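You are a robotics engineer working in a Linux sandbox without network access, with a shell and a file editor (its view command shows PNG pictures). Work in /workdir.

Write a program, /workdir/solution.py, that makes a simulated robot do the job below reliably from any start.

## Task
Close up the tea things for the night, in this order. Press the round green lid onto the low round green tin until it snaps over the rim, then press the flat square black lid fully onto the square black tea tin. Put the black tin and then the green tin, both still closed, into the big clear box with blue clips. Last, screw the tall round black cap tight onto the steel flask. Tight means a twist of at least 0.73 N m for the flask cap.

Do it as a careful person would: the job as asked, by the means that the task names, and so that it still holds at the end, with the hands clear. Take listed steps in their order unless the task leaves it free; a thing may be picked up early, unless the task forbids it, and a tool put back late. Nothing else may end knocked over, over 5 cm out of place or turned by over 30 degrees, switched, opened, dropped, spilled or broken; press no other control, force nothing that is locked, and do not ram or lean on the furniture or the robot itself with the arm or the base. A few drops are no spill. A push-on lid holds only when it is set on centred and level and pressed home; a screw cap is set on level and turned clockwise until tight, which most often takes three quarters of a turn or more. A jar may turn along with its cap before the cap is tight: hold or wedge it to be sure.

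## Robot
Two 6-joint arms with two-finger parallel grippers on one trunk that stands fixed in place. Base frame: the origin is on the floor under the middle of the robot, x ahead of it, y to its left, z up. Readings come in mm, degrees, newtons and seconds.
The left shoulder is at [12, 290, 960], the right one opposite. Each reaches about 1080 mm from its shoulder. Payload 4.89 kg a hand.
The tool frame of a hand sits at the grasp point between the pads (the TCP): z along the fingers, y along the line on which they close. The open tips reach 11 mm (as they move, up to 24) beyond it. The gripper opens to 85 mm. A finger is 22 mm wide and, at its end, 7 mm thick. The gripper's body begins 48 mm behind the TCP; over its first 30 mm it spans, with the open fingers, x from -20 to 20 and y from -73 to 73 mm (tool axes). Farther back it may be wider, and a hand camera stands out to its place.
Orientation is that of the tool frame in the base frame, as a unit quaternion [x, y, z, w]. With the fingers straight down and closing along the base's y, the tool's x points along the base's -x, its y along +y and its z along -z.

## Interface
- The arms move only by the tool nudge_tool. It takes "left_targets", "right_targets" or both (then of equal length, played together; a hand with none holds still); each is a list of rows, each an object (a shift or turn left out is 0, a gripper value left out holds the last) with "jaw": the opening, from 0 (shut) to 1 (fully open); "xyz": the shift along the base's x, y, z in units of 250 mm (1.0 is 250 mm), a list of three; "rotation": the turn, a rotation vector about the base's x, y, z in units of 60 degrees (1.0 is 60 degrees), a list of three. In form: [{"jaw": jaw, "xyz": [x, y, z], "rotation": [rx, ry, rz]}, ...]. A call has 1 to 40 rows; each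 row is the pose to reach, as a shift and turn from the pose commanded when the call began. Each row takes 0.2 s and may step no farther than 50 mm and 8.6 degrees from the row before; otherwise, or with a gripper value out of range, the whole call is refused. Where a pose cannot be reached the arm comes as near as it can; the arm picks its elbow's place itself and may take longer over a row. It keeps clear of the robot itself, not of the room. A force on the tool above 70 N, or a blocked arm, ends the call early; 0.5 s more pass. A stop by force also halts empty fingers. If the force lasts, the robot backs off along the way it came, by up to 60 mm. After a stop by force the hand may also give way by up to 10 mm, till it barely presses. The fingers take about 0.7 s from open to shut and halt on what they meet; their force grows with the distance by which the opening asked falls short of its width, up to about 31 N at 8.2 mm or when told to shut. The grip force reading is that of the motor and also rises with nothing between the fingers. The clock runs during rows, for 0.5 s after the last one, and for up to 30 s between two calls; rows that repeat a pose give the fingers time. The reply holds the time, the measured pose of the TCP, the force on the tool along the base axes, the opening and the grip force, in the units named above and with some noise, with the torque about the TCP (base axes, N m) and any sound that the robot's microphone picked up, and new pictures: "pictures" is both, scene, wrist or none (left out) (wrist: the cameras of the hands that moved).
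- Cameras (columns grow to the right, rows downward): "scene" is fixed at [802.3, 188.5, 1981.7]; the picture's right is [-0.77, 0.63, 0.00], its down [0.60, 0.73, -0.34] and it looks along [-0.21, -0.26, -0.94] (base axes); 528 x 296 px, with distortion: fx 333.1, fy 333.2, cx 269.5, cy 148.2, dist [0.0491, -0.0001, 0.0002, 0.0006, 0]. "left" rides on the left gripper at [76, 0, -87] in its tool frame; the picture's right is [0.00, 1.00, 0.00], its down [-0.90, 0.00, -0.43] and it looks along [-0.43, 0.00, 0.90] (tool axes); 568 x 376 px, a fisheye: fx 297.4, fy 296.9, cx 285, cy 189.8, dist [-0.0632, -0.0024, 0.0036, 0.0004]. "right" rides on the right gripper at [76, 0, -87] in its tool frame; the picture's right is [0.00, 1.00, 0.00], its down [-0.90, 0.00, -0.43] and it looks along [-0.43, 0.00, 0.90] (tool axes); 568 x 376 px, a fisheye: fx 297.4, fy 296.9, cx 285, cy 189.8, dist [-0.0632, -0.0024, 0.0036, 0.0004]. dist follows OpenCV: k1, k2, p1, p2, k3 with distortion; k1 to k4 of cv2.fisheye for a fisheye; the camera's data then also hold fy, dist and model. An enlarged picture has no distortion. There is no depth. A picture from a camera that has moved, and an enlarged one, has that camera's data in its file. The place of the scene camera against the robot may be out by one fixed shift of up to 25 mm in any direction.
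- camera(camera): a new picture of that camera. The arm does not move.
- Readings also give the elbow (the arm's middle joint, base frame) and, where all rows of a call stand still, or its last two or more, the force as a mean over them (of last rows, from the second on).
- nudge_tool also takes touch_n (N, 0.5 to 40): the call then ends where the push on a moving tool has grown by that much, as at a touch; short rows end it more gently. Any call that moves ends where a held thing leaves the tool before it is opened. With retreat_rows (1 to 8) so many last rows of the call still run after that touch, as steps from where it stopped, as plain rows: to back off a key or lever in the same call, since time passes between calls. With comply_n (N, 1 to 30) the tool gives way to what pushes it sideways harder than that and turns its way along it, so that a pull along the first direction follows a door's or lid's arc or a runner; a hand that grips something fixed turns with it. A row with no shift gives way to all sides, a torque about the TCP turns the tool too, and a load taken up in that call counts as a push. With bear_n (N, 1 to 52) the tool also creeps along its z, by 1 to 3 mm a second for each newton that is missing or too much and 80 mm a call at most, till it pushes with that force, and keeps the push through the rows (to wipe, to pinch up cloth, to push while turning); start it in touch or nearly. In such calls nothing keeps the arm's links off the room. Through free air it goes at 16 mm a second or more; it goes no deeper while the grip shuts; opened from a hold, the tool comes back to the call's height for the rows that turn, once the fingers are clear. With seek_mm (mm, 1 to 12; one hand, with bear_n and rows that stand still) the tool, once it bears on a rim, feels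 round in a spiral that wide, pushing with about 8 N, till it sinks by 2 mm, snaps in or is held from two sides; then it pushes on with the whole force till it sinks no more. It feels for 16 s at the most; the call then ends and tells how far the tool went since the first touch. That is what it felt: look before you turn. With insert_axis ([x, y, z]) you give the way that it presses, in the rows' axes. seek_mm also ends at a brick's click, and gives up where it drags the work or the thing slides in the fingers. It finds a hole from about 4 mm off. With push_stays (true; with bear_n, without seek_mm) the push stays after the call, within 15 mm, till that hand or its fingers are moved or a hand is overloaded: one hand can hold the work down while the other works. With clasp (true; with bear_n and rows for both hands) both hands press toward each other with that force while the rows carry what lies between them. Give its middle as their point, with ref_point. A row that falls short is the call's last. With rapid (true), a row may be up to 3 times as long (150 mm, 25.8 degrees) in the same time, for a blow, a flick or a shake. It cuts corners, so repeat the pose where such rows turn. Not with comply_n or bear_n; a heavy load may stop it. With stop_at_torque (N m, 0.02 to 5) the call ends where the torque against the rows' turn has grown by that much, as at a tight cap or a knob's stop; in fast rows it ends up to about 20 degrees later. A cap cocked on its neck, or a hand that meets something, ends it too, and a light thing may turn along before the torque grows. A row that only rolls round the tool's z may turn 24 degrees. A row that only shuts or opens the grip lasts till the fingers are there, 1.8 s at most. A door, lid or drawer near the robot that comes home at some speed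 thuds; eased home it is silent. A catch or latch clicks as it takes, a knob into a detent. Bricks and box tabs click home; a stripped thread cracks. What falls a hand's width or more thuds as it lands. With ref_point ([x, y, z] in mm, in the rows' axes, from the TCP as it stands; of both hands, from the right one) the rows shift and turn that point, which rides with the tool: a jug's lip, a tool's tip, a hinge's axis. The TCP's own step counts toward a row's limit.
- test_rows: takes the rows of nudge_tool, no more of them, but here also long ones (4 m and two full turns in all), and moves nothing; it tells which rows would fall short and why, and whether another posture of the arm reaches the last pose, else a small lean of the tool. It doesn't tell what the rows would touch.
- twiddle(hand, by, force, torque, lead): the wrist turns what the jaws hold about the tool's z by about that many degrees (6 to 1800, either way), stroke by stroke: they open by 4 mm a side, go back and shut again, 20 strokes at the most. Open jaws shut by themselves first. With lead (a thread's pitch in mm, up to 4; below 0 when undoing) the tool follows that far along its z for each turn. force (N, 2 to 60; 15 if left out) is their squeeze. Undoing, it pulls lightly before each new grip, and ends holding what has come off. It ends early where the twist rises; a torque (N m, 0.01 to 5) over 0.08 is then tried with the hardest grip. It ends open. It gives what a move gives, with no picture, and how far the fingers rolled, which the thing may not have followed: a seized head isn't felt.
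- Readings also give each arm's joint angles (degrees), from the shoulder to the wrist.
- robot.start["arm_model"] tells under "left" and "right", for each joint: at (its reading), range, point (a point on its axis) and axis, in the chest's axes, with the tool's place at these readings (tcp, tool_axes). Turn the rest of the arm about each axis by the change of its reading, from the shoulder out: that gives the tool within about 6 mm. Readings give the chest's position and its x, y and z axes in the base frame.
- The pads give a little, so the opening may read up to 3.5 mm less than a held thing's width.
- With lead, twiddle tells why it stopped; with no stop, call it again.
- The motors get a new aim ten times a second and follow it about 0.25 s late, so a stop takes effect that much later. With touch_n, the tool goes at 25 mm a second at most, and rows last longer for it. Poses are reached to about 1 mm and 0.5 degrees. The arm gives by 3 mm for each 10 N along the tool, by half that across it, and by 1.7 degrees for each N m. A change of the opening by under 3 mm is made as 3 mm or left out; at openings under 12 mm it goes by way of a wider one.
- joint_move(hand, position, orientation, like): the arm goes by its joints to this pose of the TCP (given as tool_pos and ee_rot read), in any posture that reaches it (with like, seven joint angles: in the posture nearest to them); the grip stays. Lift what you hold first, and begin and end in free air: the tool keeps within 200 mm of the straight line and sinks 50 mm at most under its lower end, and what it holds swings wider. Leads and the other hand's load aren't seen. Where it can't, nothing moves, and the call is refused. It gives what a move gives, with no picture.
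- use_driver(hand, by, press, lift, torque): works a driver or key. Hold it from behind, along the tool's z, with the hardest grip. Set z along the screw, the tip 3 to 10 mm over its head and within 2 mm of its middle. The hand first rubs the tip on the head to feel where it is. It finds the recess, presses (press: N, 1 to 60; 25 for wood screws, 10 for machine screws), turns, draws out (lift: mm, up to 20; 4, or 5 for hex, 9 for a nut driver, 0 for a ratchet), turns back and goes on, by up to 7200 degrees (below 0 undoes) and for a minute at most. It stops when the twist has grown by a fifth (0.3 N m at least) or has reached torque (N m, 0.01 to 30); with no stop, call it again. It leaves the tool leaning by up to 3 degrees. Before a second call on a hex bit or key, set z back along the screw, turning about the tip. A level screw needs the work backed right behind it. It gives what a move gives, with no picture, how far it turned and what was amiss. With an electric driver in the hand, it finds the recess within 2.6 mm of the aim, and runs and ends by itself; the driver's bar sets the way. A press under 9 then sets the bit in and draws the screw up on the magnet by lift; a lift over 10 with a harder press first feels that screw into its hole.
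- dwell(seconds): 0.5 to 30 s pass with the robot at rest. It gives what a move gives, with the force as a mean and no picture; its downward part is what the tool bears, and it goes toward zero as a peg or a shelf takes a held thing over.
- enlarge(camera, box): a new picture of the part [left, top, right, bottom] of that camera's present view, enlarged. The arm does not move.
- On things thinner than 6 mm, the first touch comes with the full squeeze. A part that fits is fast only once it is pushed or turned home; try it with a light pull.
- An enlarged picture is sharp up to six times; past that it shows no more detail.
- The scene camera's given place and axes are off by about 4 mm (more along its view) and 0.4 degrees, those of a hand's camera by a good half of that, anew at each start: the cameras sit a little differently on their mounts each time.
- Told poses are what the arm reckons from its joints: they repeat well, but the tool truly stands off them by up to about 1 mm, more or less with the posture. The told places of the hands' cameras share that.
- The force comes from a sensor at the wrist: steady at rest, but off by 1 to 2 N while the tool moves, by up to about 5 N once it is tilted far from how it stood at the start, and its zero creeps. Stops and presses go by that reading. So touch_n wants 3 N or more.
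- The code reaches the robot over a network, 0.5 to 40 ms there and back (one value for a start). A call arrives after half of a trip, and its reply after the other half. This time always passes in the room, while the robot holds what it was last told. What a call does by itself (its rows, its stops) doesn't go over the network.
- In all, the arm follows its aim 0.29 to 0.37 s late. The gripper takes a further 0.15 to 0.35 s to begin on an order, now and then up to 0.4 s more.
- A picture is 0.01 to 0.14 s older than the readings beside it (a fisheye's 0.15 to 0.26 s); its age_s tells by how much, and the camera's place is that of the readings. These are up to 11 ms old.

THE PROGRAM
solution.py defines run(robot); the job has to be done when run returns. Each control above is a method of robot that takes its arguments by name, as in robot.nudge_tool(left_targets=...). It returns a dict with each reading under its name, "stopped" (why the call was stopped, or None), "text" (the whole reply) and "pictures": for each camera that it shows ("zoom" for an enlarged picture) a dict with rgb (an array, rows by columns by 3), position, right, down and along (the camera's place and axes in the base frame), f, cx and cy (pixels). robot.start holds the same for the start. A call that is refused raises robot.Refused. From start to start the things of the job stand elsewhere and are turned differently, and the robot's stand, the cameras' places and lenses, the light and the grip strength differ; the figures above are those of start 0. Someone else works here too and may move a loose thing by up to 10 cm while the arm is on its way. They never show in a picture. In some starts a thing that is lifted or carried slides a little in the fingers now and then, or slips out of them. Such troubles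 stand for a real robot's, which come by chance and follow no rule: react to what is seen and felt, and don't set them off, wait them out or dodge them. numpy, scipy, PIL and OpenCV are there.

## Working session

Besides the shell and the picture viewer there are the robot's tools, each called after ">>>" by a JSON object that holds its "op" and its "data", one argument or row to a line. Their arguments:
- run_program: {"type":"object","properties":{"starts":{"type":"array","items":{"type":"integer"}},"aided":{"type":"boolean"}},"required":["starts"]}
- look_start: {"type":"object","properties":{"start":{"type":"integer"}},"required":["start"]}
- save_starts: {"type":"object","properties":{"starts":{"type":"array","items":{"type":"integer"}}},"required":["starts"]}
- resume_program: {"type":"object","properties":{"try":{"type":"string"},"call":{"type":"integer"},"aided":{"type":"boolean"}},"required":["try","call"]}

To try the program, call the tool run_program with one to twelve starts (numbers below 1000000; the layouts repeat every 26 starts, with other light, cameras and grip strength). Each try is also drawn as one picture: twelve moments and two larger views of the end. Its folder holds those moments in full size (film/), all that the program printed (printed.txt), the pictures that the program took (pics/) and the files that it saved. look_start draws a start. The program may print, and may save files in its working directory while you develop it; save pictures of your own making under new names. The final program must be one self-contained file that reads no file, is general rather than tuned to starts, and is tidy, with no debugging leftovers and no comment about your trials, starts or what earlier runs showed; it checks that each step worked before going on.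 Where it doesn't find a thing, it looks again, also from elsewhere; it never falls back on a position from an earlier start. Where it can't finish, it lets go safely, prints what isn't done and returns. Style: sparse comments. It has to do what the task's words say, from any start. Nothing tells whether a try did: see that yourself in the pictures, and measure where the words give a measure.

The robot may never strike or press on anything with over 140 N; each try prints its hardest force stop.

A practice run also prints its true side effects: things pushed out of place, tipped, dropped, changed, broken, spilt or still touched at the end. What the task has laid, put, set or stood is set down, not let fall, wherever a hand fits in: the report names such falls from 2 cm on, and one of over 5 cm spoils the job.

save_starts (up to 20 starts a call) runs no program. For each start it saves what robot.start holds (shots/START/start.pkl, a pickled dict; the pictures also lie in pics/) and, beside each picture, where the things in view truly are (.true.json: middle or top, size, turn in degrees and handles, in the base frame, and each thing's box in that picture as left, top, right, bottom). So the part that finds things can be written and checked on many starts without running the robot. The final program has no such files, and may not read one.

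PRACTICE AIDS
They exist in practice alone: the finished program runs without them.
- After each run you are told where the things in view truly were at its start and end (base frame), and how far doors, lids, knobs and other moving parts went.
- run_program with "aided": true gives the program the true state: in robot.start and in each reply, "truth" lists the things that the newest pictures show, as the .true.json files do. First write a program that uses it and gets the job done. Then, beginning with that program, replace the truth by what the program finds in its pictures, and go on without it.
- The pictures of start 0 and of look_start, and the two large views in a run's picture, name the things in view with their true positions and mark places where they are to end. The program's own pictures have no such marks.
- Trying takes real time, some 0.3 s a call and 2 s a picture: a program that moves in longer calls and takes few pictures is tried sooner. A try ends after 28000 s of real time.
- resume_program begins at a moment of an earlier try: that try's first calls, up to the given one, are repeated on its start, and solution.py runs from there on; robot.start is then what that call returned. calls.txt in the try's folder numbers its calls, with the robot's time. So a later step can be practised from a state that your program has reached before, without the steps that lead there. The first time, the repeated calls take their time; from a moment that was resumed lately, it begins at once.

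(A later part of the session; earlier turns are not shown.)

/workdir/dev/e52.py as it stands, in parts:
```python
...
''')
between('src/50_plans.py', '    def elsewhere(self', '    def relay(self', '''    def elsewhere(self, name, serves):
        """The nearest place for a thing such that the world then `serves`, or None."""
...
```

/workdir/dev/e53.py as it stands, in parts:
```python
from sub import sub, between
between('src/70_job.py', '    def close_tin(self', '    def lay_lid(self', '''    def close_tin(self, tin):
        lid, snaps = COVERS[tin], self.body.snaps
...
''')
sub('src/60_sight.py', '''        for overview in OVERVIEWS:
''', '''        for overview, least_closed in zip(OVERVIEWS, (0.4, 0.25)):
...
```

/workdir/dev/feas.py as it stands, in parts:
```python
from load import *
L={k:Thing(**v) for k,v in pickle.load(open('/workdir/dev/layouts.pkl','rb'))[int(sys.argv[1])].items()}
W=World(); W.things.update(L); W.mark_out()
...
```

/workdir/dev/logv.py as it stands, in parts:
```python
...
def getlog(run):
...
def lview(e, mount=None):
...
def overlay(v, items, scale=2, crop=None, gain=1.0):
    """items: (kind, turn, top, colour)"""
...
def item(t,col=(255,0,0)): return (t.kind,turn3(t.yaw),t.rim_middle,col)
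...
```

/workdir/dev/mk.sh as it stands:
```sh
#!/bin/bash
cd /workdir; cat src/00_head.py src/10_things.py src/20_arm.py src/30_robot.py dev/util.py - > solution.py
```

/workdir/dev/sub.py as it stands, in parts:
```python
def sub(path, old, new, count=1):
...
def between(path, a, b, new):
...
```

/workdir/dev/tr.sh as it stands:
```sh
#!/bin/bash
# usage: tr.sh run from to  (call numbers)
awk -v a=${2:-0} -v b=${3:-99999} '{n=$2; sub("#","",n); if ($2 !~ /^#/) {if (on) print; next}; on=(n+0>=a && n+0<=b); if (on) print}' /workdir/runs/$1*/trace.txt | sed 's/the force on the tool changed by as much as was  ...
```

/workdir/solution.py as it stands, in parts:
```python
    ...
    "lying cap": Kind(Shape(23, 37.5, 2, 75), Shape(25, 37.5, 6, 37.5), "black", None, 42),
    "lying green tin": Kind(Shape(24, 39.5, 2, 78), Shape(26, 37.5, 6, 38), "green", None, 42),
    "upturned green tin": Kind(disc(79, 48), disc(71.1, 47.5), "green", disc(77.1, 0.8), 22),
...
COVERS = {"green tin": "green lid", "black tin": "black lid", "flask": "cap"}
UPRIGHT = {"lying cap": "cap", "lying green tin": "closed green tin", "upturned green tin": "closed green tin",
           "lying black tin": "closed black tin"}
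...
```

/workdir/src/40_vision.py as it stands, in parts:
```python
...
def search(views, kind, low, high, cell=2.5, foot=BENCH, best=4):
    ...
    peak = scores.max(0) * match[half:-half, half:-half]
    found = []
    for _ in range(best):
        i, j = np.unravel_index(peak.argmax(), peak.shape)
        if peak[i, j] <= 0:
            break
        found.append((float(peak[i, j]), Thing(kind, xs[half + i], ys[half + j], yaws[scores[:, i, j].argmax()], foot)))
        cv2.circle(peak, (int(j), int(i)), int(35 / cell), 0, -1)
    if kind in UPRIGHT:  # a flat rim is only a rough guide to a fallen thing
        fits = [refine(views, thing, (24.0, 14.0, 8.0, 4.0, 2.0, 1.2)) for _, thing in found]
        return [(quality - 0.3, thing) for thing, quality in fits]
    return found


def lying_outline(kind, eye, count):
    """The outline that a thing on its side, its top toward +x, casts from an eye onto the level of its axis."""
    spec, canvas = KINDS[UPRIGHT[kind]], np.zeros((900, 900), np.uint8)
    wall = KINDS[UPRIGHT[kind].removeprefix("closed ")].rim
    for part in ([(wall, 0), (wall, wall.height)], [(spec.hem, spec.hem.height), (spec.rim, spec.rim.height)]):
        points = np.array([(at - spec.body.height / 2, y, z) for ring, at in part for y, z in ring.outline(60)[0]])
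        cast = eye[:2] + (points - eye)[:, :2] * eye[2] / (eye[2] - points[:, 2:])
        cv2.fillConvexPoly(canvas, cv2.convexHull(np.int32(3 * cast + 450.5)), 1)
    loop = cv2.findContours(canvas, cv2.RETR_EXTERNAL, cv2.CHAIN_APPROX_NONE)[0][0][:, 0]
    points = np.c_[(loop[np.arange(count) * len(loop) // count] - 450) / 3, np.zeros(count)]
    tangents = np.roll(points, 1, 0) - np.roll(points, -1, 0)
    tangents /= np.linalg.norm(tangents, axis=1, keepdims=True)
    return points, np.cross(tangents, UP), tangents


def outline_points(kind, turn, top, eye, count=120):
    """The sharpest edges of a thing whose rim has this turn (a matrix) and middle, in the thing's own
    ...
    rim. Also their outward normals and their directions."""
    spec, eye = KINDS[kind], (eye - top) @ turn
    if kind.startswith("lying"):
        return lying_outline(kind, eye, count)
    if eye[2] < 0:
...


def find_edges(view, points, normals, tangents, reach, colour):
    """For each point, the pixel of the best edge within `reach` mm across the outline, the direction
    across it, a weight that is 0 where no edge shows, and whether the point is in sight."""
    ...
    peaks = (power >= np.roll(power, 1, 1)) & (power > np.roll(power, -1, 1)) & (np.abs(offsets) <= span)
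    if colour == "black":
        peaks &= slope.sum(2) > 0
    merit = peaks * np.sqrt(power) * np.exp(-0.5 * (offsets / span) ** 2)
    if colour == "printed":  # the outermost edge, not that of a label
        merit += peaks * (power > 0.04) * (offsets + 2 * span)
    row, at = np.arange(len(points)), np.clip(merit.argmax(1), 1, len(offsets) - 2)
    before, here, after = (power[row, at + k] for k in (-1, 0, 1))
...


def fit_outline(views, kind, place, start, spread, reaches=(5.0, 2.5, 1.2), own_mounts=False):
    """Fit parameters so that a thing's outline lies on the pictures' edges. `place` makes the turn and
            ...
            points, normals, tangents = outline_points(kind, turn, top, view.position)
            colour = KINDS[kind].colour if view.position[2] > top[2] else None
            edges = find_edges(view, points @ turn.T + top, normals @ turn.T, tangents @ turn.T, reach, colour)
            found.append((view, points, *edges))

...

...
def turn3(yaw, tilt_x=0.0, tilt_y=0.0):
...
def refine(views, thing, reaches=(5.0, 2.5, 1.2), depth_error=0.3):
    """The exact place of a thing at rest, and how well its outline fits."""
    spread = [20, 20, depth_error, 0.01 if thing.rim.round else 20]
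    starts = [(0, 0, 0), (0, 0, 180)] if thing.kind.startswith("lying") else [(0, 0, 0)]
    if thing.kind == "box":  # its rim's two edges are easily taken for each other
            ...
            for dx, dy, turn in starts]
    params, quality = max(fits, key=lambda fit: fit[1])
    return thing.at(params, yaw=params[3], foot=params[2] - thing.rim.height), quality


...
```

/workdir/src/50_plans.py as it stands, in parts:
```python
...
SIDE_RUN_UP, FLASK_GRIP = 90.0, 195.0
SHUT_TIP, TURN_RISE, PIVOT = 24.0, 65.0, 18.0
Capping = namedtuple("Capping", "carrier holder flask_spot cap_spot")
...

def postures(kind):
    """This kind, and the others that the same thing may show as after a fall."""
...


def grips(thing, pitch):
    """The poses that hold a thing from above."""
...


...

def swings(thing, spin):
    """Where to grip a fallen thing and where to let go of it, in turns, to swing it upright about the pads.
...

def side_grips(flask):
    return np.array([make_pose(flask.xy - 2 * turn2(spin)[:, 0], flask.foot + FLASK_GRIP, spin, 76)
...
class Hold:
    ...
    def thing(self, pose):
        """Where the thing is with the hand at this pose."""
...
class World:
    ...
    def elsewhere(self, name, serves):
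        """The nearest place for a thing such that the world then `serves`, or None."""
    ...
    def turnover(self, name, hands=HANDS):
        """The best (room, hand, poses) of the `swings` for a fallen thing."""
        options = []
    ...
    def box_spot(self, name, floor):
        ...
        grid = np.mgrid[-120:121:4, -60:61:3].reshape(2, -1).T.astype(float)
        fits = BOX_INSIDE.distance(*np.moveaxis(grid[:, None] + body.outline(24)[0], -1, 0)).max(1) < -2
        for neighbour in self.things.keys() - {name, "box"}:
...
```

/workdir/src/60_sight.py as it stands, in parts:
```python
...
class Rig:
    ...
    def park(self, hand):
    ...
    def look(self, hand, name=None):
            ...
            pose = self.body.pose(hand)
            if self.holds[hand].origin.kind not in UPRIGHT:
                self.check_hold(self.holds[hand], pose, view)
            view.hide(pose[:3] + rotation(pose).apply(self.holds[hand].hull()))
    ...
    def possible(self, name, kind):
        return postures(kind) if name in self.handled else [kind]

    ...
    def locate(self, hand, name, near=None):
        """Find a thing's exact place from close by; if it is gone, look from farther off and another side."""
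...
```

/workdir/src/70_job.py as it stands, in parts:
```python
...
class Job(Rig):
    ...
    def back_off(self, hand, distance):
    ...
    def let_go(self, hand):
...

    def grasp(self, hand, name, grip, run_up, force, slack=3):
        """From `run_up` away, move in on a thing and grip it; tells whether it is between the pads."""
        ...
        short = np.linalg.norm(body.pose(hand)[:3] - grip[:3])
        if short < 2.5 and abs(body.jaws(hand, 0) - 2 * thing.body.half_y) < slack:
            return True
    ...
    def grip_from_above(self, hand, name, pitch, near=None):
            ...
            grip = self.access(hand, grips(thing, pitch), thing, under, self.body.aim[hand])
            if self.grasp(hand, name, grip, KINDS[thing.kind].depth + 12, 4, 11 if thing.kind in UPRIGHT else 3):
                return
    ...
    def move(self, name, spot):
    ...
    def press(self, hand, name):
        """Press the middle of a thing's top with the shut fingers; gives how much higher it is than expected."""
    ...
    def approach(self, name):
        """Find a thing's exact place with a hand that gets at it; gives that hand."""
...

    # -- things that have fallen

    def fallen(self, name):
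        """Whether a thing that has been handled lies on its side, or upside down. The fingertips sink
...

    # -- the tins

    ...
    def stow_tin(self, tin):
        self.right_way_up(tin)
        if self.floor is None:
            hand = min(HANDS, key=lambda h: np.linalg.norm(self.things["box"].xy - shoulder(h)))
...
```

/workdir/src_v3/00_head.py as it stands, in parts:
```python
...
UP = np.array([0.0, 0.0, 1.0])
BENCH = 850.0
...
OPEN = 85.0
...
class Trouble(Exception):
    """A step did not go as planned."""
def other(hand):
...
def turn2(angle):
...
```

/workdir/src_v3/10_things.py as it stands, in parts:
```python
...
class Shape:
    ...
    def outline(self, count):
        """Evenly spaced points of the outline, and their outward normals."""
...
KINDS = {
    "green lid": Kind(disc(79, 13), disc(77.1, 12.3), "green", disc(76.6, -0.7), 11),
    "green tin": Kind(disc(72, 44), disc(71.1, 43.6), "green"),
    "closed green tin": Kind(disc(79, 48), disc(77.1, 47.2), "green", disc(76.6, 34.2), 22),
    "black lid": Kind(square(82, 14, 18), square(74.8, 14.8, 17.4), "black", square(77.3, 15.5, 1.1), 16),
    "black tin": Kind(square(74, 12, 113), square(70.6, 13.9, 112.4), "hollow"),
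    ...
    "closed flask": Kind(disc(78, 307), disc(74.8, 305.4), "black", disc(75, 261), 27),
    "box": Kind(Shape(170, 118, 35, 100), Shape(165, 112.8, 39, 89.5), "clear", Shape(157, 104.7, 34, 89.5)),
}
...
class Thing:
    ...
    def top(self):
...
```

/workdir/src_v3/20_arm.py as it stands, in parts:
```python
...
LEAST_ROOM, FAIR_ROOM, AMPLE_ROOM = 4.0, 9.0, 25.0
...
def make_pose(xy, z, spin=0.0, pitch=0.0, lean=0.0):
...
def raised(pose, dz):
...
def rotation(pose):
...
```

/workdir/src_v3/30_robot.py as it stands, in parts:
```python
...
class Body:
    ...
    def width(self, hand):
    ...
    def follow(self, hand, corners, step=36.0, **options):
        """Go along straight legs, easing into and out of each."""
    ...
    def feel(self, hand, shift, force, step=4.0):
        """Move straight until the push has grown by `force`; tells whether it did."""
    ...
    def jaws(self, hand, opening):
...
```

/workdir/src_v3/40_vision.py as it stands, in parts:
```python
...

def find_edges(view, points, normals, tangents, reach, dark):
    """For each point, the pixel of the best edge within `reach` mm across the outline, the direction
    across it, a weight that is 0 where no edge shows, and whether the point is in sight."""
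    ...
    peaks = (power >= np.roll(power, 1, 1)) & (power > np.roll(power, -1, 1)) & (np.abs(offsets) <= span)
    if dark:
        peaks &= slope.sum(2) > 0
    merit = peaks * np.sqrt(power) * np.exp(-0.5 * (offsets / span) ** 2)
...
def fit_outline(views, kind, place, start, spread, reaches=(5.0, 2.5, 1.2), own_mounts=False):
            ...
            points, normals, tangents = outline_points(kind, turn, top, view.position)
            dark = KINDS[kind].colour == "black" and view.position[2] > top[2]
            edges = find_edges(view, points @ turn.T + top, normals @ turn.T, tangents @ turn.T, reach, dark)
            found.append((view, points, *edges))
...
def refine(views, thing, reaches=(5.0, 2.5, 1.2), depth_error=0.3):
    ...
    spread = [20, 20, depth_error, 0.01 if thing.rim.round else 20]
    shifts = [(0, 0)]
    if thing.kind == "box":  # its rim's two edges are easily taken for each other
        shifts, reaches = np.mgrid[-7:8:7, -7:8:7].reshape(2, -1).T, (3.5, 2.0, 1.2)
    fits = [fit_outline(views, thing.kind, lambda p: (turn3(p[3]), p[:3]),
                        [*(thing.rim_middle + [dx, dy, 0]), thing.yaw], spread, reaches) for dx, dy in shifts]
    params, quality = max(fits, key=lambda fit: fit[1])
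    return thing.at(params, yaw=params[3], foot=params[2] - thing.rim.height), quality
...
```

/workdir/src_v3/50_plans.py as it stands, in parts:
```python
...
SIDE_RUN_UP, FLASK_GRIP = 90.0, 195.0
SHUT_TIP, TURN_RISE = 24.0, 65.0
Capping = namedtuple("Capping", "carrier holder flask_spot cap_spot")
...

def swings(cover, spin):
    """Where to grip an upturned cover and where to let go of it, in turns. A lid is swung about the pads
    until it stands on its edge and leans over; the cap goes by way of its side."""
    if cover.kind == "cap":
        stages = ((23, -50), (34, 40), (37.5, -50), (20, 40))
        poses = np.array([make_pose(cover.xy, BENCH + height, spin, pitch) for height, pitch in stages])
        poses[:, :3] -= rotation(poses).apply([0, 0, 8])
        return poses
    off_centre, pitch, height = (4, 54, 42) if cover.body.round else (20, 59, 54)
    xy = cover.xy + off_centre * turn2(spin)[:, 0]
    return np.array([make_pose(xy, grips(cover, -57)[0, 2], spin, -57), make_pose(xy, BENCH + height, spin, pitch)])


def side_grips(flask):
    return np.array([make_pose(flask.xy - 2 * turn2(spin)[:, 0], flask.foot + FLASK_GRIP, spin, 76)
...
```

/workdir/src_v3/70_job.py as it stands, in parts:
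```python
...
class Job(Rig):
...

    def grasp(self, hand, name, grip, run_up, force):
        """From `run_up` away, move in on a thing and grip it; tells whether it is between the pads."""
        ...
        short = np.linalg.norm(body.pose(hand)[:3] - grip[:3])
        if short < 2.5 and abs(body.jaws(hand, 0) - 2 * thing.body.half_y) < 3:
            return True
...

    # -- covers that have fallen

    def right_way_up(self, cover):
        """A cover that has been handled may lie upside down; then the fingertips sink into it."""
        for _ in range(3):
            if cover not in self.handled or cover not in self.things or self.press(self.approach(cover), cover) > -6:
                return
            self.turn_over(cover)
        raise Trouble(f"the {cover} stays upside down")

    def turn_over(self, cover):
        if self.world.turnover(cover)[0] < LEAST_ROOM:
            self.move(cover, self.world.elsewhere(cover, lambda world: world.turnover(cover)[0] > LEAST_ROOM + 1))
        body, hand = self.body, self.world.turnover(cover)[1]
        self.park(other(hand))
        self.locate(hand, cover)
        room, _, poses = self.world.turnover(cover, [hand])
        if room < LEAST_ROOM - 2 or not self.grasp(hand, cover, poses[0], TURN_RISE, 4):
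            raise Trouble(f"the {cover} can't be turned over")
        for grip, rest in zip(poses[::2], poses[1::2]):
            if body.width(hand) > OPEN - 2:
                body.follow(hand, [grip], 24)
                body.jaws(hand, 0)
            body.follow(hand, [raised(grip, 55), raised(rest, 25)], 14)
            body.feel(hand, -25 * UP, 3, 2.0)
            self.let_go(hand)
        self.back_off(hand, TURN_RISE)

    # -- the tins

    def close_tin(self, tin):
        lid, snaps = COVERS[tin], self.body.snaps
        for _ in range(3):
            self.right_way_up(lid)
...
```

```bash
cd /workdir && cp -r src src_v4_tins && cd dev && cat > /tmp/ed.py <<'EOF'
import sys; sys.path.insert(0,'/workdir/dev')
from sub import *
between('src/10_things.py','    "lying green tin"','    "box": Kind','')
between('src/10_things.py','UPRIGHT = {','BOX_INSIDE','POSTURES = {"cap": ("cap", "lying cap"), "lying cap": ("lying cap", "cap")}\n')
p='src/40_vision.py'
sub(p,'    if kind in UPRIGHT:  # a flat rim is only a rough guide to a fallen thing','    if kind == "lying cap":  # a flat rim is only a rough guide to it')
between(p,'def lying_outline','def outline_points','''def lying_outline(eye, count):
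    """The outline that the cap on its side casts from an eye onto the level of its axis."""
    cap = KINDS["cap"].body
    points = np.array([(end * cap.height / 2, y, z) for end in (-1, 1) for y, z in cap.outline(60)[0]])
    cast = eye[:2] + (points - eye)[:, :2] * eye[2] / (eye[2] - points[:, 2:])
    corners = ConvexHull(cast).vertices
    loop = cast[np.r_[corners, corners[0]]]
    run = np.r_[0, np.cumsum(np.linalg.norm(np.diff(loop, axis=0), axis=1))]
    at = np.linspace(0, run[-1], count, endpoint=False)
    points = np.c_[np.interp(at, run, loop[:, 0]), np.interp(at, run, loop[:, 1]), np.zeros(count)]
    tangents = np.roll(points, -1, 0) - np.roll(points, 1, 0)
    tangents /= np.linalg.norm(tangents, axis=1, keepdims=True)
    return points, np.cross(tangents, UP), tangents


''')
sub(p,'''    if kind.startswith("lying"):
        return lying_outline(kind, eye, count)''','''    if kind == "lying cap":
        return lying_outline(eye, count)''')
sub(p,'reach, colour):','reach, dark):')
sub(p,'    if colour == "black":\n        peaks','    if dark:\n        peaks')
sub(p,'''    if colour == "printed":  # the outermost edge, not that of a label
        merit += peaks * (power > 0.04) * (offsets + 2 * span)
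''','')
sub(p,'''            colour = KINDS[kind].colour if view.position[2] > top[2] else None
''','''            dark = KINDS[kind].colour == "black" and view.position[2] > top[2]
''')
sub(p,'reach, colour)\n','reach, dark)\n')
between(p,'    starts = [(0, 0, 0), (0, 0, 180)]','    params, quality = max(fits','''    shifts = [(0, 0)]
    if thing.kind == "box":  # its rim's two edges are easily taken for each other
        shifts, reaches = product((-7, 0, 7), repeat=2), (3.5, 2.0, 1.2)
    fits = [fit_outline(views, thing.kind, lambda p: (turn3(p[3]), p[:3]),
                        [*(thing.rim_middle + [dx, dy, 0]), thing.yaw], spread, reaches) for dx, dy in shifts]
''')
p='src/50_plans.py'
sub(p,'SHUT_TIP, TURN_RISE, PIVOT = 24.0, 65.0, 18.0','SHUT_TIP, TURN_RISE = 24.0, 65.0')
between(p,'def postures','def grips','')
between(p,'def swings','def side_grips','''def swings(cover, spin):
    """Where to grip a fallen cover and where to let go of it, in turns. A lid is swung about the pads
    until it stands on its edge and leans over; an upturned cap goes by way of its side."""
    if cover.kind in POSTURES:
        stages = ((23, -50), (34, 40), (37.5, -50), (20, 40))[0 if cover.kind == "cap" else 2:]
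        poses = np.array([make_pose(cover.xy, BENCH + height, spin, pitch) for height, pitch in stages])
        poses[:, :3] -= rotation(poses).apply([0, 0, 8])
        return poses
    off_centre, pitch, height = (4, 54, 42) if cover.body.round else (20, 59, 54)
    xy = cover.xy + off_centre * turn2(spin)[:, 0]
    return np.array([make_pose(xy, grips(cover, -57)[0, 2], spin, -57), make_pose(xy, BENCH + height, spin, pitch)])


''')
sub(p,'for a fallen thing."""','for a fallen cover."""')
p='src/60_sight.py'
sub(p,'''            if self.holds[hand].origin.kind not in UPRIGHT:
                self.check_hold''','''            self.check_hold''')
sub(p,'''        return postures(kind) if name in self.handled else [kind]''','''        """The kinds that a thing may show as: one that has been handled may have fallen."""
        return POSTURES[kind] if kind in POSTURES and name in self.handled else [kind]''')
p='src/70_job.py'
sub(p,', force, slack=3):',', force):')
sub(p,'half_y) < slack:','half_y) < 3:')
sub(p,', 4, 11 if thing.kind in UPRIGHT else 3):',', 4):')
between(p,'    # -- things that have fallen','    # -- the tins','''    # -- covers that have fallen

    def right_way_up(self, cover):
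        """A cover that has been handled may lie on its side, or upside down; then the fingertips sink into it."""
        for _ in range(4):
            if cover not in self.handled or cover not in self.things:
                return
            hand = self.approach(cover)
            if self.things[cover].kind == cover and self.press(hand, cover) > -6:
                return
            self.turn_over(cover)
        raise Trouble(f"the {cover} does not come to lie the right way up")

    def turn_over(self, cover):
        if self.world.turnover(cover)[0] < LEAST_ROOM:
            self.move(cover, self.world.elsewhere(cover, lambda world: world.turnover(cover)[0] > LEAST_ROOM + 1))
        body, hand = self.body, self.world.turnover(cover)[1]
        self.park(other(hand))
        self.locate(hand, cover)
        room, _, poses = self.world.turnover(cover, [hand])
        if room < LEAST_ROOM - 2 or not self.grasp(hand, cover, poses[0], TURN_RISE, 4):
            raise Trouble(f"the {cover} can't be turned over")
        for grip, rest in zip(poses[::2], poses[1::2]):
            if body.width(hand) > OPEN - 2:
                body.follow(hand, [grip], 24)
                body.jaws(hand, 0)
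            body.follow(hand, [raised(grip, 55), raised(rest, 25)], 14)
            body.feel(hand, -25 * UP, 3, 2.0)
            self.let_go(hand)
        self.things[cover] = replace(self.things[cover], kind=cover)
        self.back_off(hand, TURN_RISE)

''')
sub(p,'        self.right_way_up(tin)\n','')
EOF
python3 /tmp/ed.py; cd /workdir; grep -n "UPRIGHT\|PIVOT\|printed" src/*; cat devbuild.sh; cat dev/trace.py | head -80; ls runs | tail -20
```

```text
#!/bin/bash
cd /workdir; cat src/[0-9]*.py dev/trace.py > solution.py; python -m py_compile solution.py


# ---- development trace (not part of the final program)
import pickle as _pickle, time as _time
_LOG, _DEPTH = [], [0]
_NAMES = {'green tin': 'matcha tin', 'black tin': 'tea tin', 'flask': 'steel flask', 'green lid': 'matcha tin lid', 'black lid': 'lid', 'cap': 'flask cap', 'box': 'clip box'}
def _fmt(a):
    if isinstance(a, Thing): return f'{a.kind}({a.x:.1f},{a.y:.1f},y{a.yaw:.1f},f{a.foot:.1f})'
    if isinstance(a, np.ndarray): return str(np.round(a, 1).tolist()) if a.size < 10 else '[..]'
    if isinstance(a, (float, np.floating)): return f'{a:.2f}'
    if isinstance(a, (tuple, list)): return '(' + ','.join(_fmt(x) for x in a) + ')' if len(a) < 9 else '[..]'
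    if isinstance(a, dict): return '{' + ', '.join(_fmt(v) for v in a.values()) + '}'
    if isinstance(a, (View, Hold, Floor)): return type(a).__name__
    return 'f' if callable(a) else str(a)
_STATE = {'t': 0.0, 'n': 0}
def _say(text): print(f"{_STATE['t']:6.1f} #{_STATE['n']:<4d}" + '  ' * _DEPTH[0] + text)
def _trace(cls, name, enter=True, result=True):
    raw = cls.__dict__[name]; f = raw.__func__ if isinstance(raw, staticmethod) else raw
    def g(*a, **k):
        args = ' '.join(_fmt(x) for x in a[0 if isinstance(raw, staticmethod) else 1:])
        if enter: _say(f'{name} {args}')
        _DEPTH[0] += enter
        try: r = f(*a, **k)
        finally: _DEPTH[0] -= enter
        if result and (r is not None or not enter): _say(f'{name} {"" if enter else args} -> {_fmt(r)}')
        return r
    setattr(cls, name, staticmethod(g) if isinstance(raw, staticmethod) else g)
for _n in list(Job.__dict__):
    if not _n.startswith('_') and _n not in ('perform', 'back_off', 'let_go'): _trace(Job, _n)
for _n in ('survey', 'calibrate', 'study_box'): _trace(Rig, _n)
for _n in ('identify', 'recognise'): _trace(Rig, _n, enter=False)
_trace(Body, 'weight', enter=False)
for _n in ('box_spot', 'capping', 'relay'): _trace(World, _n, enter=False)
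_fit = fit_outline
def fit_outline(views, kind, place, start, *a, **k):
    p, q = _fit(views, kind, place, start, *a, **k)
    if kind != 'box' and (q > 0.5 or start[0] == 0 or start[0] > 100): _say(f'. fit {kind} {np.round(p, 2).tolist()} q{q:.2f}')
    return p, q
_refine = refine
def refine(views, thing, *a, **k):
    t, q = _refine(views, thing, *a, **k)
    if t.kind == 'box': _say(f'. fit {_fmt(t)} q{q:.2f}')
    return t, q
_call = Body.call
def _traced_call(self, name, **args):
    r = _call(self, name, **args)
    _STATE['n'] += 1; _STATE['t'] = r.get('t', _STATE['t'])
    hand = 'left' if 'left_targets' in args else 'right'
    if name == 'camera':
        h = args['camera']; p = r['pictures'][h]
        job = _STATE['job']
        _LOG.append(dict(n=_STATE['n'], hand=h, pic={**p, 'rgb': None}, png=cv2.imencode('.png', p['rgb'])[1], pose=self.pose(h), width=self.width(h), mount=job.mounts.get(h),
                         things={k: vars(v) for k, v in job.things.items()}, truth=r.get('truth'),
                         hold=None if h not in job.holds else dict(name=job.holds[h].name, origin=vars(job.holds[h].origin), turn=job.holds[h].turn, middle=job.holds[h].middle)))
        tr = [f"{k}{t['centre']}y{t['yaw']}t{t['tilt']}" for k, v in _NAMES.items() for t in r.get('truth') or [] if t['name'] == v and np.hypot(*(np.array(t['centre'][:2]) - self.pose(h)[:2])) < 130]
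        _say(f'. pic{len(_LOG) - 1} {h} at {_fmt(self.pose(h))} ' + ' '.join(tr))
    elif name == 'nudge_tool' and (r['stopped'] or r.get('heard') or any(k in args for k in ('touch_n', 'bear_n')) or 'jaw' in args[hand + '_targets'][0] or _STATE.get('all')):
        _say(f". {hand} {_fmt(self.pose(hand))} w{r[hand + '_grip_width']} g{r[hand + '_finger_force']} F{r[hand + '_ft_force']} Mz{r[hand + '_moment'][2]} {r.get('heard') or ''} {(r['stopped'] or '').split(';')[0][10:]}")
    return r
Body.call = _traced_call
_check = Rig.check_hold
def _traced_check(hold, pose, view):
    before = hold.middle.copy(); _check(hold, pose, view)
    if np.linalg.norm(hold.middle - before) > 2.5: _say(f'SLID {hold.name} {_fmt(hold.middle - before)} tilt {np.degrees(np.arccos(min(1, hold.turn[:, 2] @ hold.as_gripped[0][:, 2]))):.1f}')
Rig.check_hold = staticmethod(_traced_check)
_rec = Rig.recognise
def _traced_rec(self, view, name, *a):
    r = _rec(self, view, name, *a)
    if r is not None and np.linalg.norm(r.xy - self.things[name].xy) > 15: _say(f'MOVED {name} {np.linalg.norm(r.xy - self.things[name].xy):.0f}')
    return r
Rig.recognise = _traced_rec
_init = Job.__init__
def _traced_init(self, robot):
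    _init(self, robot); _STATE['job'] = self
Job.__init__ = _traced_init
_tighten = Job.tighten
def _traced_tighten(self, *a):
    _STATE['all'] = True
    try: return _tighten(self, *a)
    finally: _STATE['all'] = False
033_start125
033_start126
033_start127
033_start128
033_start129
033_start130
033_start131
033_start132
033_start133
033_start134
033_start135
034_start1
034_start21
034_start4
034_start9
035_start1
035_start21
035_start4
036_start1
037_start4
```

```bash
cd /workdir && W=220 dev/tr.sh 033_start127 225 262 | grep -v " fit " | head -70; sed -n 240,252p runs/033_start127*/calls.txt | cut -c1-160
```

```text
 454.9 #225 weight left -> 7.20
 457.6 #227 weight left -> 7.82
 460.4 #228 . left [599.0, 60.8, 1046.4, -21.8, 75.9, -0.6] w77.2 g25.3 F[-0.7, 1.9, -6.5] Mz-0.16 row 11: TOUCH
 460.4 #228 renew_grip left
 462.2 #229 . left [599.0, 60.9, 1046.4, -21.4, 75.9, -0.9] w85.2 g0.1 F[-0.8, 1.9, -3.7] Mz-0.12 
 466.2 #231 . left [598.5, 60.4, 1045.5, -21.8, 75.9, -0.6] w77.2 g25.4 F[-1.0, 1.5, -0.7] Mz-0.17 
 466.2 #231 carry_flask -> True
 466.2 #231 take right cap 0 [600.0, 60.0, 0.0, 188.9, 0.0, 0.0]
 466.2 #231 grip_from_above right cap 0 [600.0, 60.0, 0.0, 188.9, 0.0, 0.0]
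 473.3 #234 . pic36 right at [691.1, -21.5, 975.7, 179.6, 11.8, 0.2] 
 473.3 #234 recognise View cap False -> cap(701.1,-20.8,y0.0,f850.0)
 473.3 #234 grasp right cap [701.1, -20.8, 880.0, 180.0, 0.0, 0.0] 39 4
 479.0 #237 . right [700.7, -21.2, 879.7, 180.1, -0.3, -0.1] w85.2 g0.0 F[-1.1, 0.5, 0.3] Mz-0.02 
 481.6 #238 . right [700.5, -21.3, 879.9, 180.1, -0.3, 0.0] w74.8 g25.9 F[-0.4, 0.2, 0.1] Mz-0.01 
 481.6 #238 grasp -> True
 481.6 #238 lift right cap 30
 483.8 #239 lift -> True
 483.8 #239 set_on right flask 8 [600.0, 60.0, 0.0, 188.9, 0.0, 0.0]
 486.9 #240 . right [700.5, -21.4, 1107.5, 180.1, -0.2, 0.1] w0.0 g21.3 F[-0.5, 0.6, -0.4] Mz-0.02 thud row 9: the held thing left the tool
Trouble: the right arm was stopped in row 9: the held thing left the tool; the commanded pose is now the measured one.
 486.9 #240 make_safe 
 488.6 #241 . left [598.6, 60.7, 1045.6, -21.8, 75.9, -0.6] w85.2 g0.0 F[-0.9, 2.1, -3.1] Mz-0.15 
 493.3 #243 . right [700.5, -21.4, 1107.5, 180.1, -0.2, 0.1] w85.2 g0.1 F[-0.4, 0.6, -0.2] Mz-0.02 
 508.0 #247 survey (box,cap,flask) (box,cap,flask)
 511.2 #249 . pic37 right at [429.8, -229.7, 1299.8, 0.0, 0.1, -0.1] 
 514.0 #251 . pic38 right at [679.9, -209.5, 1300.2, 0.1, 15.1, -0.3] 
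 523.5 #254 . pic39 right at [790.1, -120.4, 1339.8, 165.0, -34.8, -0.1] 
 534.0 #258 . pic40 left at [429.7, 230.1, 1299.9, -0.0, 0.1, 0.1] 
 536.8 #260 . pic41 left at [680.1, 210.3, 1299.8, 0.1, 15.1, 0.1] 
240 486.9 s nudge_tool
241 488.6 s nudge_tool
242 491.2 s nudge_tool
243 493.3 s nudge_tool
244 495.2 s nudge_tool
245 500.4 s nudge_tool
246 501.9 s nudge_tool
247 508.0 s nudge_tool
248 511.2 s nudge_tool
249 511.2 s camera
250 514.0 s nudge_tool
251 514.0 s camera
252 519.5 s nudge_tool
```

```bash
cd /workdir && sed -n 80,130p dev/trace.py; ./devbuild.sh && cat dev/h_cap.py >> solution.py && python -m py_compile solution.py && tail -20 solution.py
```

```text
    finally: _STATE['all'] = False
Job.tighten = _traced_tighten
ATTEMPTS = 3
_run = run
def run(robot):
    import sys
    out = sys.stdout
    class Tee:
        def __init__(s): s.f = open('trace.txt', 'w'); s.line = ''
        def write(s, t):
            s.f.write(t); s.line += t
            if s.line.endswith('\n'):
                if ' #' not in s.line[:9]: out.write(f"[{_STATE['t']:.0f}s #{_STATE['n']}] " + s.line)
                s.line = ''
        def flush(s): s.f.flush(); out.flush()
    sys.stdout = Tee()
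    try: _run(robot)
    finally:
        print(f'cpu {_time.process_time():.0f}s pictures {len(_LOG)}')
        sys.stdout.flush(); sys.stdout = out
        _pickle.dump(_LOG, open('log.pkl', 'wb'))
    try: _run(robot)
    finally:
        print(f'cpu {_time.process_time():.0f}s pictures {len(_LOG)}')
        sys.stdout.flush(); sys.stdout = out
        _pickle.dump(_LOG, open('log.pkl', 'wb'))

# harness: resume with the tins stowed and the cap dropped
def _run(robot):
    job = Job(robot)
    job.make_safe()
    job.loose = {"box", "cap", "flask"}
    job.survey(sorted(job.loose), sorted(job.loose))
    b = job.things["box"]
    job.things["a"], job.things["b"], job.things["c"] = Thing("green lid", b.x - 200, b.y + 310), Thing("green lid", b.x - 150, b.y + 620), Thing("green lid", b.x + 200, b.y + 600)
    job.world.mark_out()
    for k in "abc": del job.things[k]
    job.handled.add("cap"); job.unsure = False
    print(job.perform(job.cap_flask))
    print(job.perform(job.put_flask_back, ["flask"]))
    job.make_safe()
```

```bash
cd /workdir && sed -i 's/    job.loose = {"box", "cap", "flask"}/    job.loose = {"box", "cap", "flask"}; job.handled.add("cap"); job.world.front = 480/' dev/h_cap.py && ./devbuild.sh && cat dev/h_cap.py >> solution.py && python -m py_compile solution.py; ls runs/033_start127*
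```

```text
calls.txt
film
film.png
log.pkl
pics
printed.txt
solution.py
trace.txt
```

>>> {"op": "resume_program", "data": {
  "try": "033_start127",
  "call": 247
}}

```text
start 127: the program crashed; ended at 776 s after 108 calls; force stops 0; side effects: flask was pushed out of place; picture: runs/038_start127/film.png
truly, at the start (base frame, mm): matcha tin middle [671.0, 234.0, 872.0], turned 128.0 degrees; tea tin middle [776.0, 482.0, 906.0], turned 106.0 degrees; clip box middle [746.0, -250.0, 900.0], turned -90.0 degrees; steel flask middle [970.0, -97.0, 990.0], turned 95.0 degrees; matcha tin lid middle [550.0, 60.0, 856.0], turned -90.0 degrees
truly, at the end (base frame, mm): matcha tin middle [758.0, -273.0, 883.0], turned 98.0 degrees; tea tin middle [664.0, -205.0, 910.0], turned -1.0 degrees; clip box middle [746.0, -250.0, 900.0], turned -90.0 degrees; steel flask middle [600.0, 60.0, 990.0], turned 93.0 degrees
truly, parts that move: left box clip turns from 0 (shut) to 198 (open) degrees: 196.7 at the start, 196.7 to 196.7 on the way, 196.7 at the end; right box clip turns from 0 (shut) to 198 (open) degrees: 196.7 at the start, 196.7 to 196.7 on the way, 196.7 at the end; middle bench drawer slides from 0 (shut) to 340 (open) mm: 0 at the start, 0 to 0 on the way, 0 at the end; left bench drawer slides from 0 (shut) to 340 (open) mm: 0 at the start, 0 to 0 on the way, 0 at the end
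[592s #35] Trouble: the cap is not where it was seen.
[661s #63] Trouble: the cap is not where it was seen.
[733s #91] Trouble: the cap is not where it was seen.
[733s #91] False
[776s #108] cpu 36s pictures 43
Traceback (most recent call last):
  File "solution.py", line 1818, in run
    try: _run(robot)
         ~~~~^^^^^^^
  File "solution.py", line 1836, in _run
    print(job.perform(job.put_flask_back, ["flask"]))
          ~~~~~~~~~~~^^^^^^^^^^^^^^^^^^^^^^^^^^^^^^^
  File "solution.py", line 1697, in perform
    step()
    ~~~~^^
  File "solution.py", line 1745, in g
    try: r = f(*a, **k)
             ~^^^^^^^^^
  File "solution.py", line 1654, in put_flask_back
    hand, home = self.flask_hand, replace(self.flask_home, kind=self.things["flask"].kind)
                                  ~~~~~~~^^^^^^^^^^^^^^^^^^^^^^^^^^^^^^^^^^^^^^^^^^^^^^^^^
TypeError: replace() should be called on dataclass instances
```

```bash
cd /workdir && W=220 dev/tr.sh 038_start127 0 64 | head -120; cat dev/logv.py
```

```text
 0.0 #0 make_safe 
 0.0 #0 survey (box,cap,flask) (box,cap,flask)
 511.2 #2 . pic0 right at [429.9, -230.2, 1300.4, 0.1, 0.1, -0.1] 
 514.0 #4 . pic1 right at [680.3, -210.2, 1299.5, -0.0, 14.9, 0.1] 
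 523.6 #7 . pic2 right at [790.0, -120.0, 1340.1, 164.9, -34.9, -0.0] 
 534.1 #11 . pic3 left at [430.1, 229.9, 1299.8, -0.0, 0.1, 0.1] 
 536.9 #13 . pic4 left at [679.5, 209.8, 1300.1, 0.1, 14.7, -0.0] 
 546.5 #16 . pic5 left at [789.7, 119.6, 1339.3, -164.9, -35.1, -0.1] 
 546.5 #16 . fit lying cap [738.07, 81.88, 887.46, -33.64] q0.65
 546.5 #16 . fit lying cap [386.53, -317.07, 887.5, -6.88] q0.18
 546.5 #16 . fit lying cap [386.81, -142.14, 887.5, 3.24] q0.28
 546.5 #16 . fit lying cap [387.15, -175.62, 887.5, 2.01] q0.31
 546.5 #16 identify (View,View,View,View,View,View) (box,cap,flask) 0.40 -> {box(751.0,-258.0,y0.0,f850.0), flask(601.0,57.0,y0.0,f850.0), lying cap(738.1,81.9,y-33.6,f850.0)}
 546.5 #16 cap_flask 
 546.5 #16 right_way_up cap
 546.5 #16 approach cap
 546.5 #16 calibrate left
 559.5 #19 . pic6 left at [625.5, 47.3, 1207.5, -22.1, -0.0, 0.1] 
 559.5 #19 . fit flask [600.51, 58.67, 1128.88, -0.0] q0.99
 559.5 #19 recognise View flask False -> flask(600.5,58.7,y0.0,f850.0)
 563.9 #21 . pic7 left at [610.7, 92.2, 1238.8, 72.9, 11.9, 0.1] 
 568.1 #23 . pic8 left at [597.4, 60.0, 1305.9, -22.1, -0.2, -0.2] 
 572.2 #25 . pic9 left at [588.2, 35.3, 1206.8, -116.9, -0.3, -0.1] 
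 572.2 #25 . fit flask [600.39, 59.66, -0.0, 0.03, -0.14, -0.01, -0.41, 0.46, 0.48] q0.86
 578.6 #27 . pic10 left at [779.7, 80.6, 958.1, -1.5, -11.9, 0.1] 
 578.6 #27 . fit lying cap [739.73, 91.47, 887.5, 82.73] q0.18
 578.6 #27 . fit lying cap [742.86, 76.0, 887.5, 94.36] q0.19
 578.6 #27 . fit lying cap [768.4, 109.03, 887.5, 55.15] q0.28
 578.6 #27 . fit cap [742.66, 82.58, 894.42, 0.0] q0.36
 578.6 #27 . fit cap [754.92, 118.07, 894.4, 0.0] q0.20
 578.6 #27 recognise View cap False -> None
 582.5 #29 . pic11 left at [724.1, 63.2, 1130.7, 53.4, -0.3, 0.0] 
 582.5 #29 . fit lying cap [737.97, 84.91, 887.49, -34.74] q0.98
 582.5 #29 . fit lying cap [764.62, 125.94, 887.5, -32.33] q0.35
 582.5 #29 . fit lying cap [718.82, 56.49, 887.5, -33.48] q0.43
 582.5 #29 . fit lying cap [737.97, 84.92, 887.48, -34.73] q0.98
 582.5 #29 recognise View cap False -> lying cap(738.0,84.9,y-34.7,f850.0)
 585.4 #31 . pic12 left at [753.4, 106.3, 965.6, 53.4, -0.3, 0.0] 
 585.4 #31 . fit lying cap [738.87, 84.21, 887.5, 81.74] q0.23
 585.4 #31 . fit lying cap [738.78, 82.08, 887.49, 80.54] q0.27
 585.4 #31 . fit lying cap [780.05, 128.42, 887.5, 55.33] q0.14
 585.4 #31 . fit cap [743.59, 87.22, 894.4, -0.0] q0.20
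 585.4 #31 recognise View cap True -> None
 589.3 #33 . pic13 left at [750.8, 65.8, 1130.4, 123.5, 0.1, -0.1] 
 589.3 #33 . fit lying cap [739.45, 84.64, 887.49, -34.26] q0.87
 589.3 #33 . fit lying cap [761.45, 109.62, 887.5, -47.89] q0.18
 589.3 #33 . fit lying cap [720.32, 59.82, 887.5, -33.46] q0.29
 589.3 #33 . fit lying cap [739.47, 84.62, 887.47, -34.31] q0.86
 589.3 #33 recognise View cap False -> lying cap(739.5,84.6,y-34.3,f850.0)
 592.2 #35 . pic14 left at [738.0, 111.2, 965.4, 93.6, 0.1, 0.2] 
 592.2 #35 . fit lying cap [728.8, 85.67, 887.5, 24.8] q0.23
 592.2 #35 . fit lying cap [740.35, 83.9, 887.5, 64.86] q0.39
 592.2 #35 . fit lying cap [613.17, 65.85, 887.5, 56.23] q0.17
 592.2 #35 . fit cap [735.81, 90.0, 894.4, -0.0] q0.29
 592.2 #35 recognise View cap True -> None
Trouble: the cap is not where it was seen.
 592.2 #35 make_safe 
 598.1 #36 survey (box,cap,flask) (box,cap,flask)
 601.3 #38 . pic15 right at [429.8, -230.2, 1300.1, 0.2, 0.2, -0.1] 
 604.1 #40 . pic16 right at [680.1, -210.7, 1300.0, 0.1, 15.2, -0.0] 
 613.4 #43 . pic17 right at [789.5, -120.7, 1340.3, 164.9, -34.9, -0.0] 
 623.9 #47 . pic18 left at [429.6, 229.6, 1300.3, -0.1, -0.2, -0.1] 
 626.7 #49 . pic19 left at [680.0, 209.3, 1299.7, -0.1, 14.9, 0.0] 
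 635.9 #52 . pic20 left at [789.6, 119.8, 1339.7, -165.3, -35.1, -0.1] 
 635.9 #52 . fit lying cap [738.75, 83.56, 887.46, -33.5] q0.68
 635.9 #52 . fit lying cap [673.71, -227.91, 887.51, 89.3] q0.35
 635.9 #52 . fit lying cap [699.73, -281.52, 887.51, 3.76] q0.43
 635.9 #52 . fit lying cap [761.05, 118.94, 887.51, -33.99] q0.29
 635.9 #52 identify (View,View,View,View,View,View) (box,cap,flask) 0.40 -> {flask(600.0,57.0,y0.0,f850.0), box(753.0,-252.0,y0.0,f850.0), lying cap(738.8,83.6,y-33.5,f850.0)}
 635.9 #52 cap_flask 
 635.9 #52 right_way_up cap
 635.9 #52 approach cap
 647.6 #55 . pic21 left at [764.2, 75.9, 965.4, -16.3, 0.0, -0.2] 
 647.6 #55 . fit lying cap [740.08, 81.04, 887.5, 77.95] q0.42
 647.6 #55 . fit lying cap [740.07, 76.32, 887.5, 80.33] q0.26
 647.6 #55 . fit lying cap [774.63, 120.04, 887.5, -34.49] q0.29
 647.6 #55 . fit cap [741.51, 83.31, 894.41, -0.0] q0.45
 647.6 #55 recognise View cap False -> None
 652.0 #57 . pic22 left at [724.7, 64.6, 1130.4, 53.7, -0.1, -0.1] 
 652.0 #57 . fit lying cap [738.04, 84.44, 887.49, -34.43] q0.98
 652.0 #57 . fit lying cap [766.19, 123.86, 887.5, -37.27] q0.35
 652.0 #57 . fit lying cap [718.69, 56.03, 887.5, -34.26] q0.39
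 652.0 #57 . fit lying cap [738.04, 84.44, 887.48, -34.41] q0.98
 652.0 #57 recognise View cap False -> lying cap(738.0,84.4,y-34.4,f850.0)
 654.8 #59 . pic23 left at [753.1, 105.9, 965.8, 53.7, -0.1, -0.1] 
 654.8 #59 . fit lying cap [737.49, 85.24, 887.5, 27.93] q0.22
 654.8 #59 . fit lying cap [730.24, 84.99, 887.5, 37.91] q0.26
 654.8 #59 . fit lying cap [757.25, 122.74, 887.5, 82.09] q0.11
 654.8 #59 . fit cap [732.4, 91.75, 894.41, 0.0] q0.34
 654.8 #59 recognise View cap True -> None
 658.5 #61 . pic24 left at [750.1, 64.9, 1130.4, 123.5, 0.3, 0.0] 
 658.5 #61 . fit lying cap [739.08, 84.32, 887.49, -34.36] q0.82
 658.5 #61 . fit lying cap [763.77, 109.5, 887.5, -54.41] q0.17
 658.5 #61 . fit lying cap [719.05, 60.06, 887.5, -34.24] q0.28
 658.5 #61 . fit lying cap [739.12, 84.29, 887.47, -34.4] q0.80
 658.5 #61 recognise View cap False -> lying cap(739.1,84.3,y-34.4,f850.0)
 661.3 #63 . pic25 left at [737.0, 110.4, 965.7, 93.8, 0.0, 0.2] 
 661.3 #63 . fit lying cap [730.82, 85.72, 887.5, 25.88] q0.24
 661.3 #63 . fit lying cap [740.51, 83.7, 887.5, 64.29] q0.38
 661.3 #63 . fit lying cap [612.24, 63.24, 887.5, 57.9] q0.30
 661.3 #63 . fit cap [741.75, 87.45, 894.39, 0.0] q0.26
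 661.3 #63 recognise View cap True -> None
Trouble: the cap is not where it was seen.
 661.3 #63 make_safe 
 667.3 #64 survey (box,cap,flask) (box,cap,flask)
from load import *
def getlog(run):
    return pickle.load(open(glob.glob(f'/workdir/runs/{run}*/log.pkl')[0],'rb'))
def lview(e, mount=None):
    p={**e['pic'],'rgb':cv2.imdecode(e['png'],1)}
    m=e['mount'] if mount is None else mount
    return View(p,np.zeros(6) if m is None else m,e['width'])
def lthing(d): return Thing(**d)
NAMES = {'green tin': 'matcha tin', 'black tin': 'tea tin', 'flask': 'steel flask', 'green lid': 'matcha tin lid', 'black lid': 'lid', 'cap': 'flask cap', 'box': 'clip box'}
def ltruth(e,name):
    for t in e['truth'] or []:
        if t['name']==NAMES[name]: return t
def overlay(v, items, scale=2, crop=None, gain=1.0):
    """items: (kind, turn, top, colour)"""
    im=np.clip(v.camera['rgb']*gain,0,255).astype(np.uint8)
    im=cv2.resize(im,None,fx=scale,fy=scale,interpolation=cv2.INTER_CUBIC)
    allp=[]
    for kind,turn,top,col in items:
        pts,n,t=outline_points(kind,turn,top,v.position,80)
        px=v.project(pts@turn.T+top); allp.append(px)
        for q in px: cv2.circle(im,(int((q[0]+.5)*scale),int((q[1]+.5)*scale)),1,col,-1)
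    if crop:
        c=np.concatenate(allp).mean(0)*scale; r=crop
        x0=int(np.clip(c[0]-r,0,im.shape[1]-2*r)); y0=int(np.clip(c[1]-r,0,im.shape[0]-2*r))
        im=im[y0:y0+2*r,x0:x0+2*r]
    return im
def item(t,col=(255,0,0)): return (t.kind,turn3(t.yaw),t.rim_middle,col)
def helditem(e,col=(255,255,0)):
    h=e['hold']; ax=rotation(e['pose']).as_matrix()
    return (h['origin']['kind'],ax@h['turn'],e['pose'][:3]+ax@h['middle'],col)
```

```bash
cd /workdir && cat dev/load.py; cat > dev/lc1.py <<'EOF'
from logv import *
L=getlog('038_start127')
t=Thing('lying cap',738.0,84.6,-34.5)
ims=[]
for i in (10,11,12,14,21,23):
    v=lview(L[i])
    ims.append(overlay(v,[item(t)],1,gain=1.3))
    print(i, refine([v],t), refine([v],t,(24.0, 14.0, 8.0, 4.0, 2.0, 1.2)))
im=np.vstack([np.hstack(ims[:3]),np.hstack(ims[3:])])
cv2.imwrite('/workdir/pics/a.png',im[...,::-1])
EOF
rm -f pics/a.png; cd dev && python lc1.py
```

```text
import sys, glob, time; sys.path[:0]=['/workdir','/workdir/dev']
from tb import *
exec(''.join(open(f).read() for f in sorted(glob.glob('/workdir/src/[0-9]*.py'))))
np.set_printoptions(precision=2,suppress=True,linewidth=200)
def mkview(s, mount=None, opening=85):
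    tag,p,l=s
    return View(p,np.zeros(6) if mount is None else mount, opening)
def layout(n):
    t=tr(n%26); bx,by=t['clip box']['centre'][:2]
    T=lambda k,n:Thing(k,*t[n]['centre'][:2],t[n]['yaw'])
    return {'green lid':Thing('green lid',bx-196,by+310),'black lid':Thing('black lid',bx-146,by+620),'cap':Thing('cap',bx-46,by+230),
      'green tin':T('green tin','matcha tin'),'black tin':T('black tin','tea tin'),'flask':T('flask','steel flask'),'box':Thing('box',bx+4,by)}
def survey_data(n):
    f=glob.glob(f'/workdir/runs/01[23]_start{n}/saved.pkl')[0]
    return pickle.load(open(f,'rb'))
10 (Thing(kind='lying cap', x=737.8747471195747, y=85.80970657721436, yaw=np.float64(-33.49937573690184), foot=np.float64(849.9844468061974)), np.float64(0.85)) (Thing(kind='lying cap', x=737.88648102842, y=85.80085620480837, yaw=np.float64(-33.47129519489891), foot=np.float64(849.985064744877)), np.float64(0.8416666666666667))
11 (Thing(kind='lying cap', x=737.9651100256508, y=84.91547837534814, yaw=np.float64(-34.72608491973942), foot=np.float64(849.9879875207472)), np.float64(0.9833333333333333)) (Thing(kind='lying cap', x=737.9692632045153, y=84.91330788594215, yaw=np.float64(-34.72850520554969), foot=np.float64(849.9879653424308)), np.float64(0.9833333333333333))
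12 (Thing(kind='lying cap', x=738.070068812705, y=85.87465712389448, yaw=np.float64(-33.824672826862766), foot=np.float64(849.9693382979249)), np.float64(0.75)) (Thing(kind='lying cap', x=738.0558715459686, y=85.87770262246312, yaw=np.float64(-33.820701661383524), foot=np.float64(849.9694572993826)), np.float64(0.75))
14 (Thing(kind='lying cap', x=738.4612384193748, y=84.73065800670457, yaw=np.float64(-35.17934049224439), foot=np.float64(850.0019238711103)), np.float64(0.75)) (Thing(kind='lying cap', x=738.5006797769875, y=84.7563446716268, yaw=np.float64(-35.27222928162702), foot=np.float64(850.0017610884797)), np.float64(0.75))
21 (Thing(kind='lying cap', x=737.6833065201337, y=85.57393744431734, yaw=np.float64(-33.19588653493528), foot=np.float64(850.0043887335232)), np.float64(0.7416666666666667)) (Thing(kind='lying cap', x=737.6841825053878, y=85.5846605182416, yaw=np.float64(-33.184760511606555), foot=np.float64(850.0039442557706)), np.float64(0.7333333333333333))
23 (Thing(kind='lying cap', x=738.0886309677167, y=85.5439561385787, yaw=np.float64(-33.846759515167946), foot=np.float64(849.9738180395926)), np.float64(0.7583333333333333)) (Thing(kind='lying cap', x=738.0717964650298, y=85.55172646639734, yaw=np.float64(-33.84191604021915), foot=np.float64(849.9735294770252)), np.float64(0.7583333333333333))
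```

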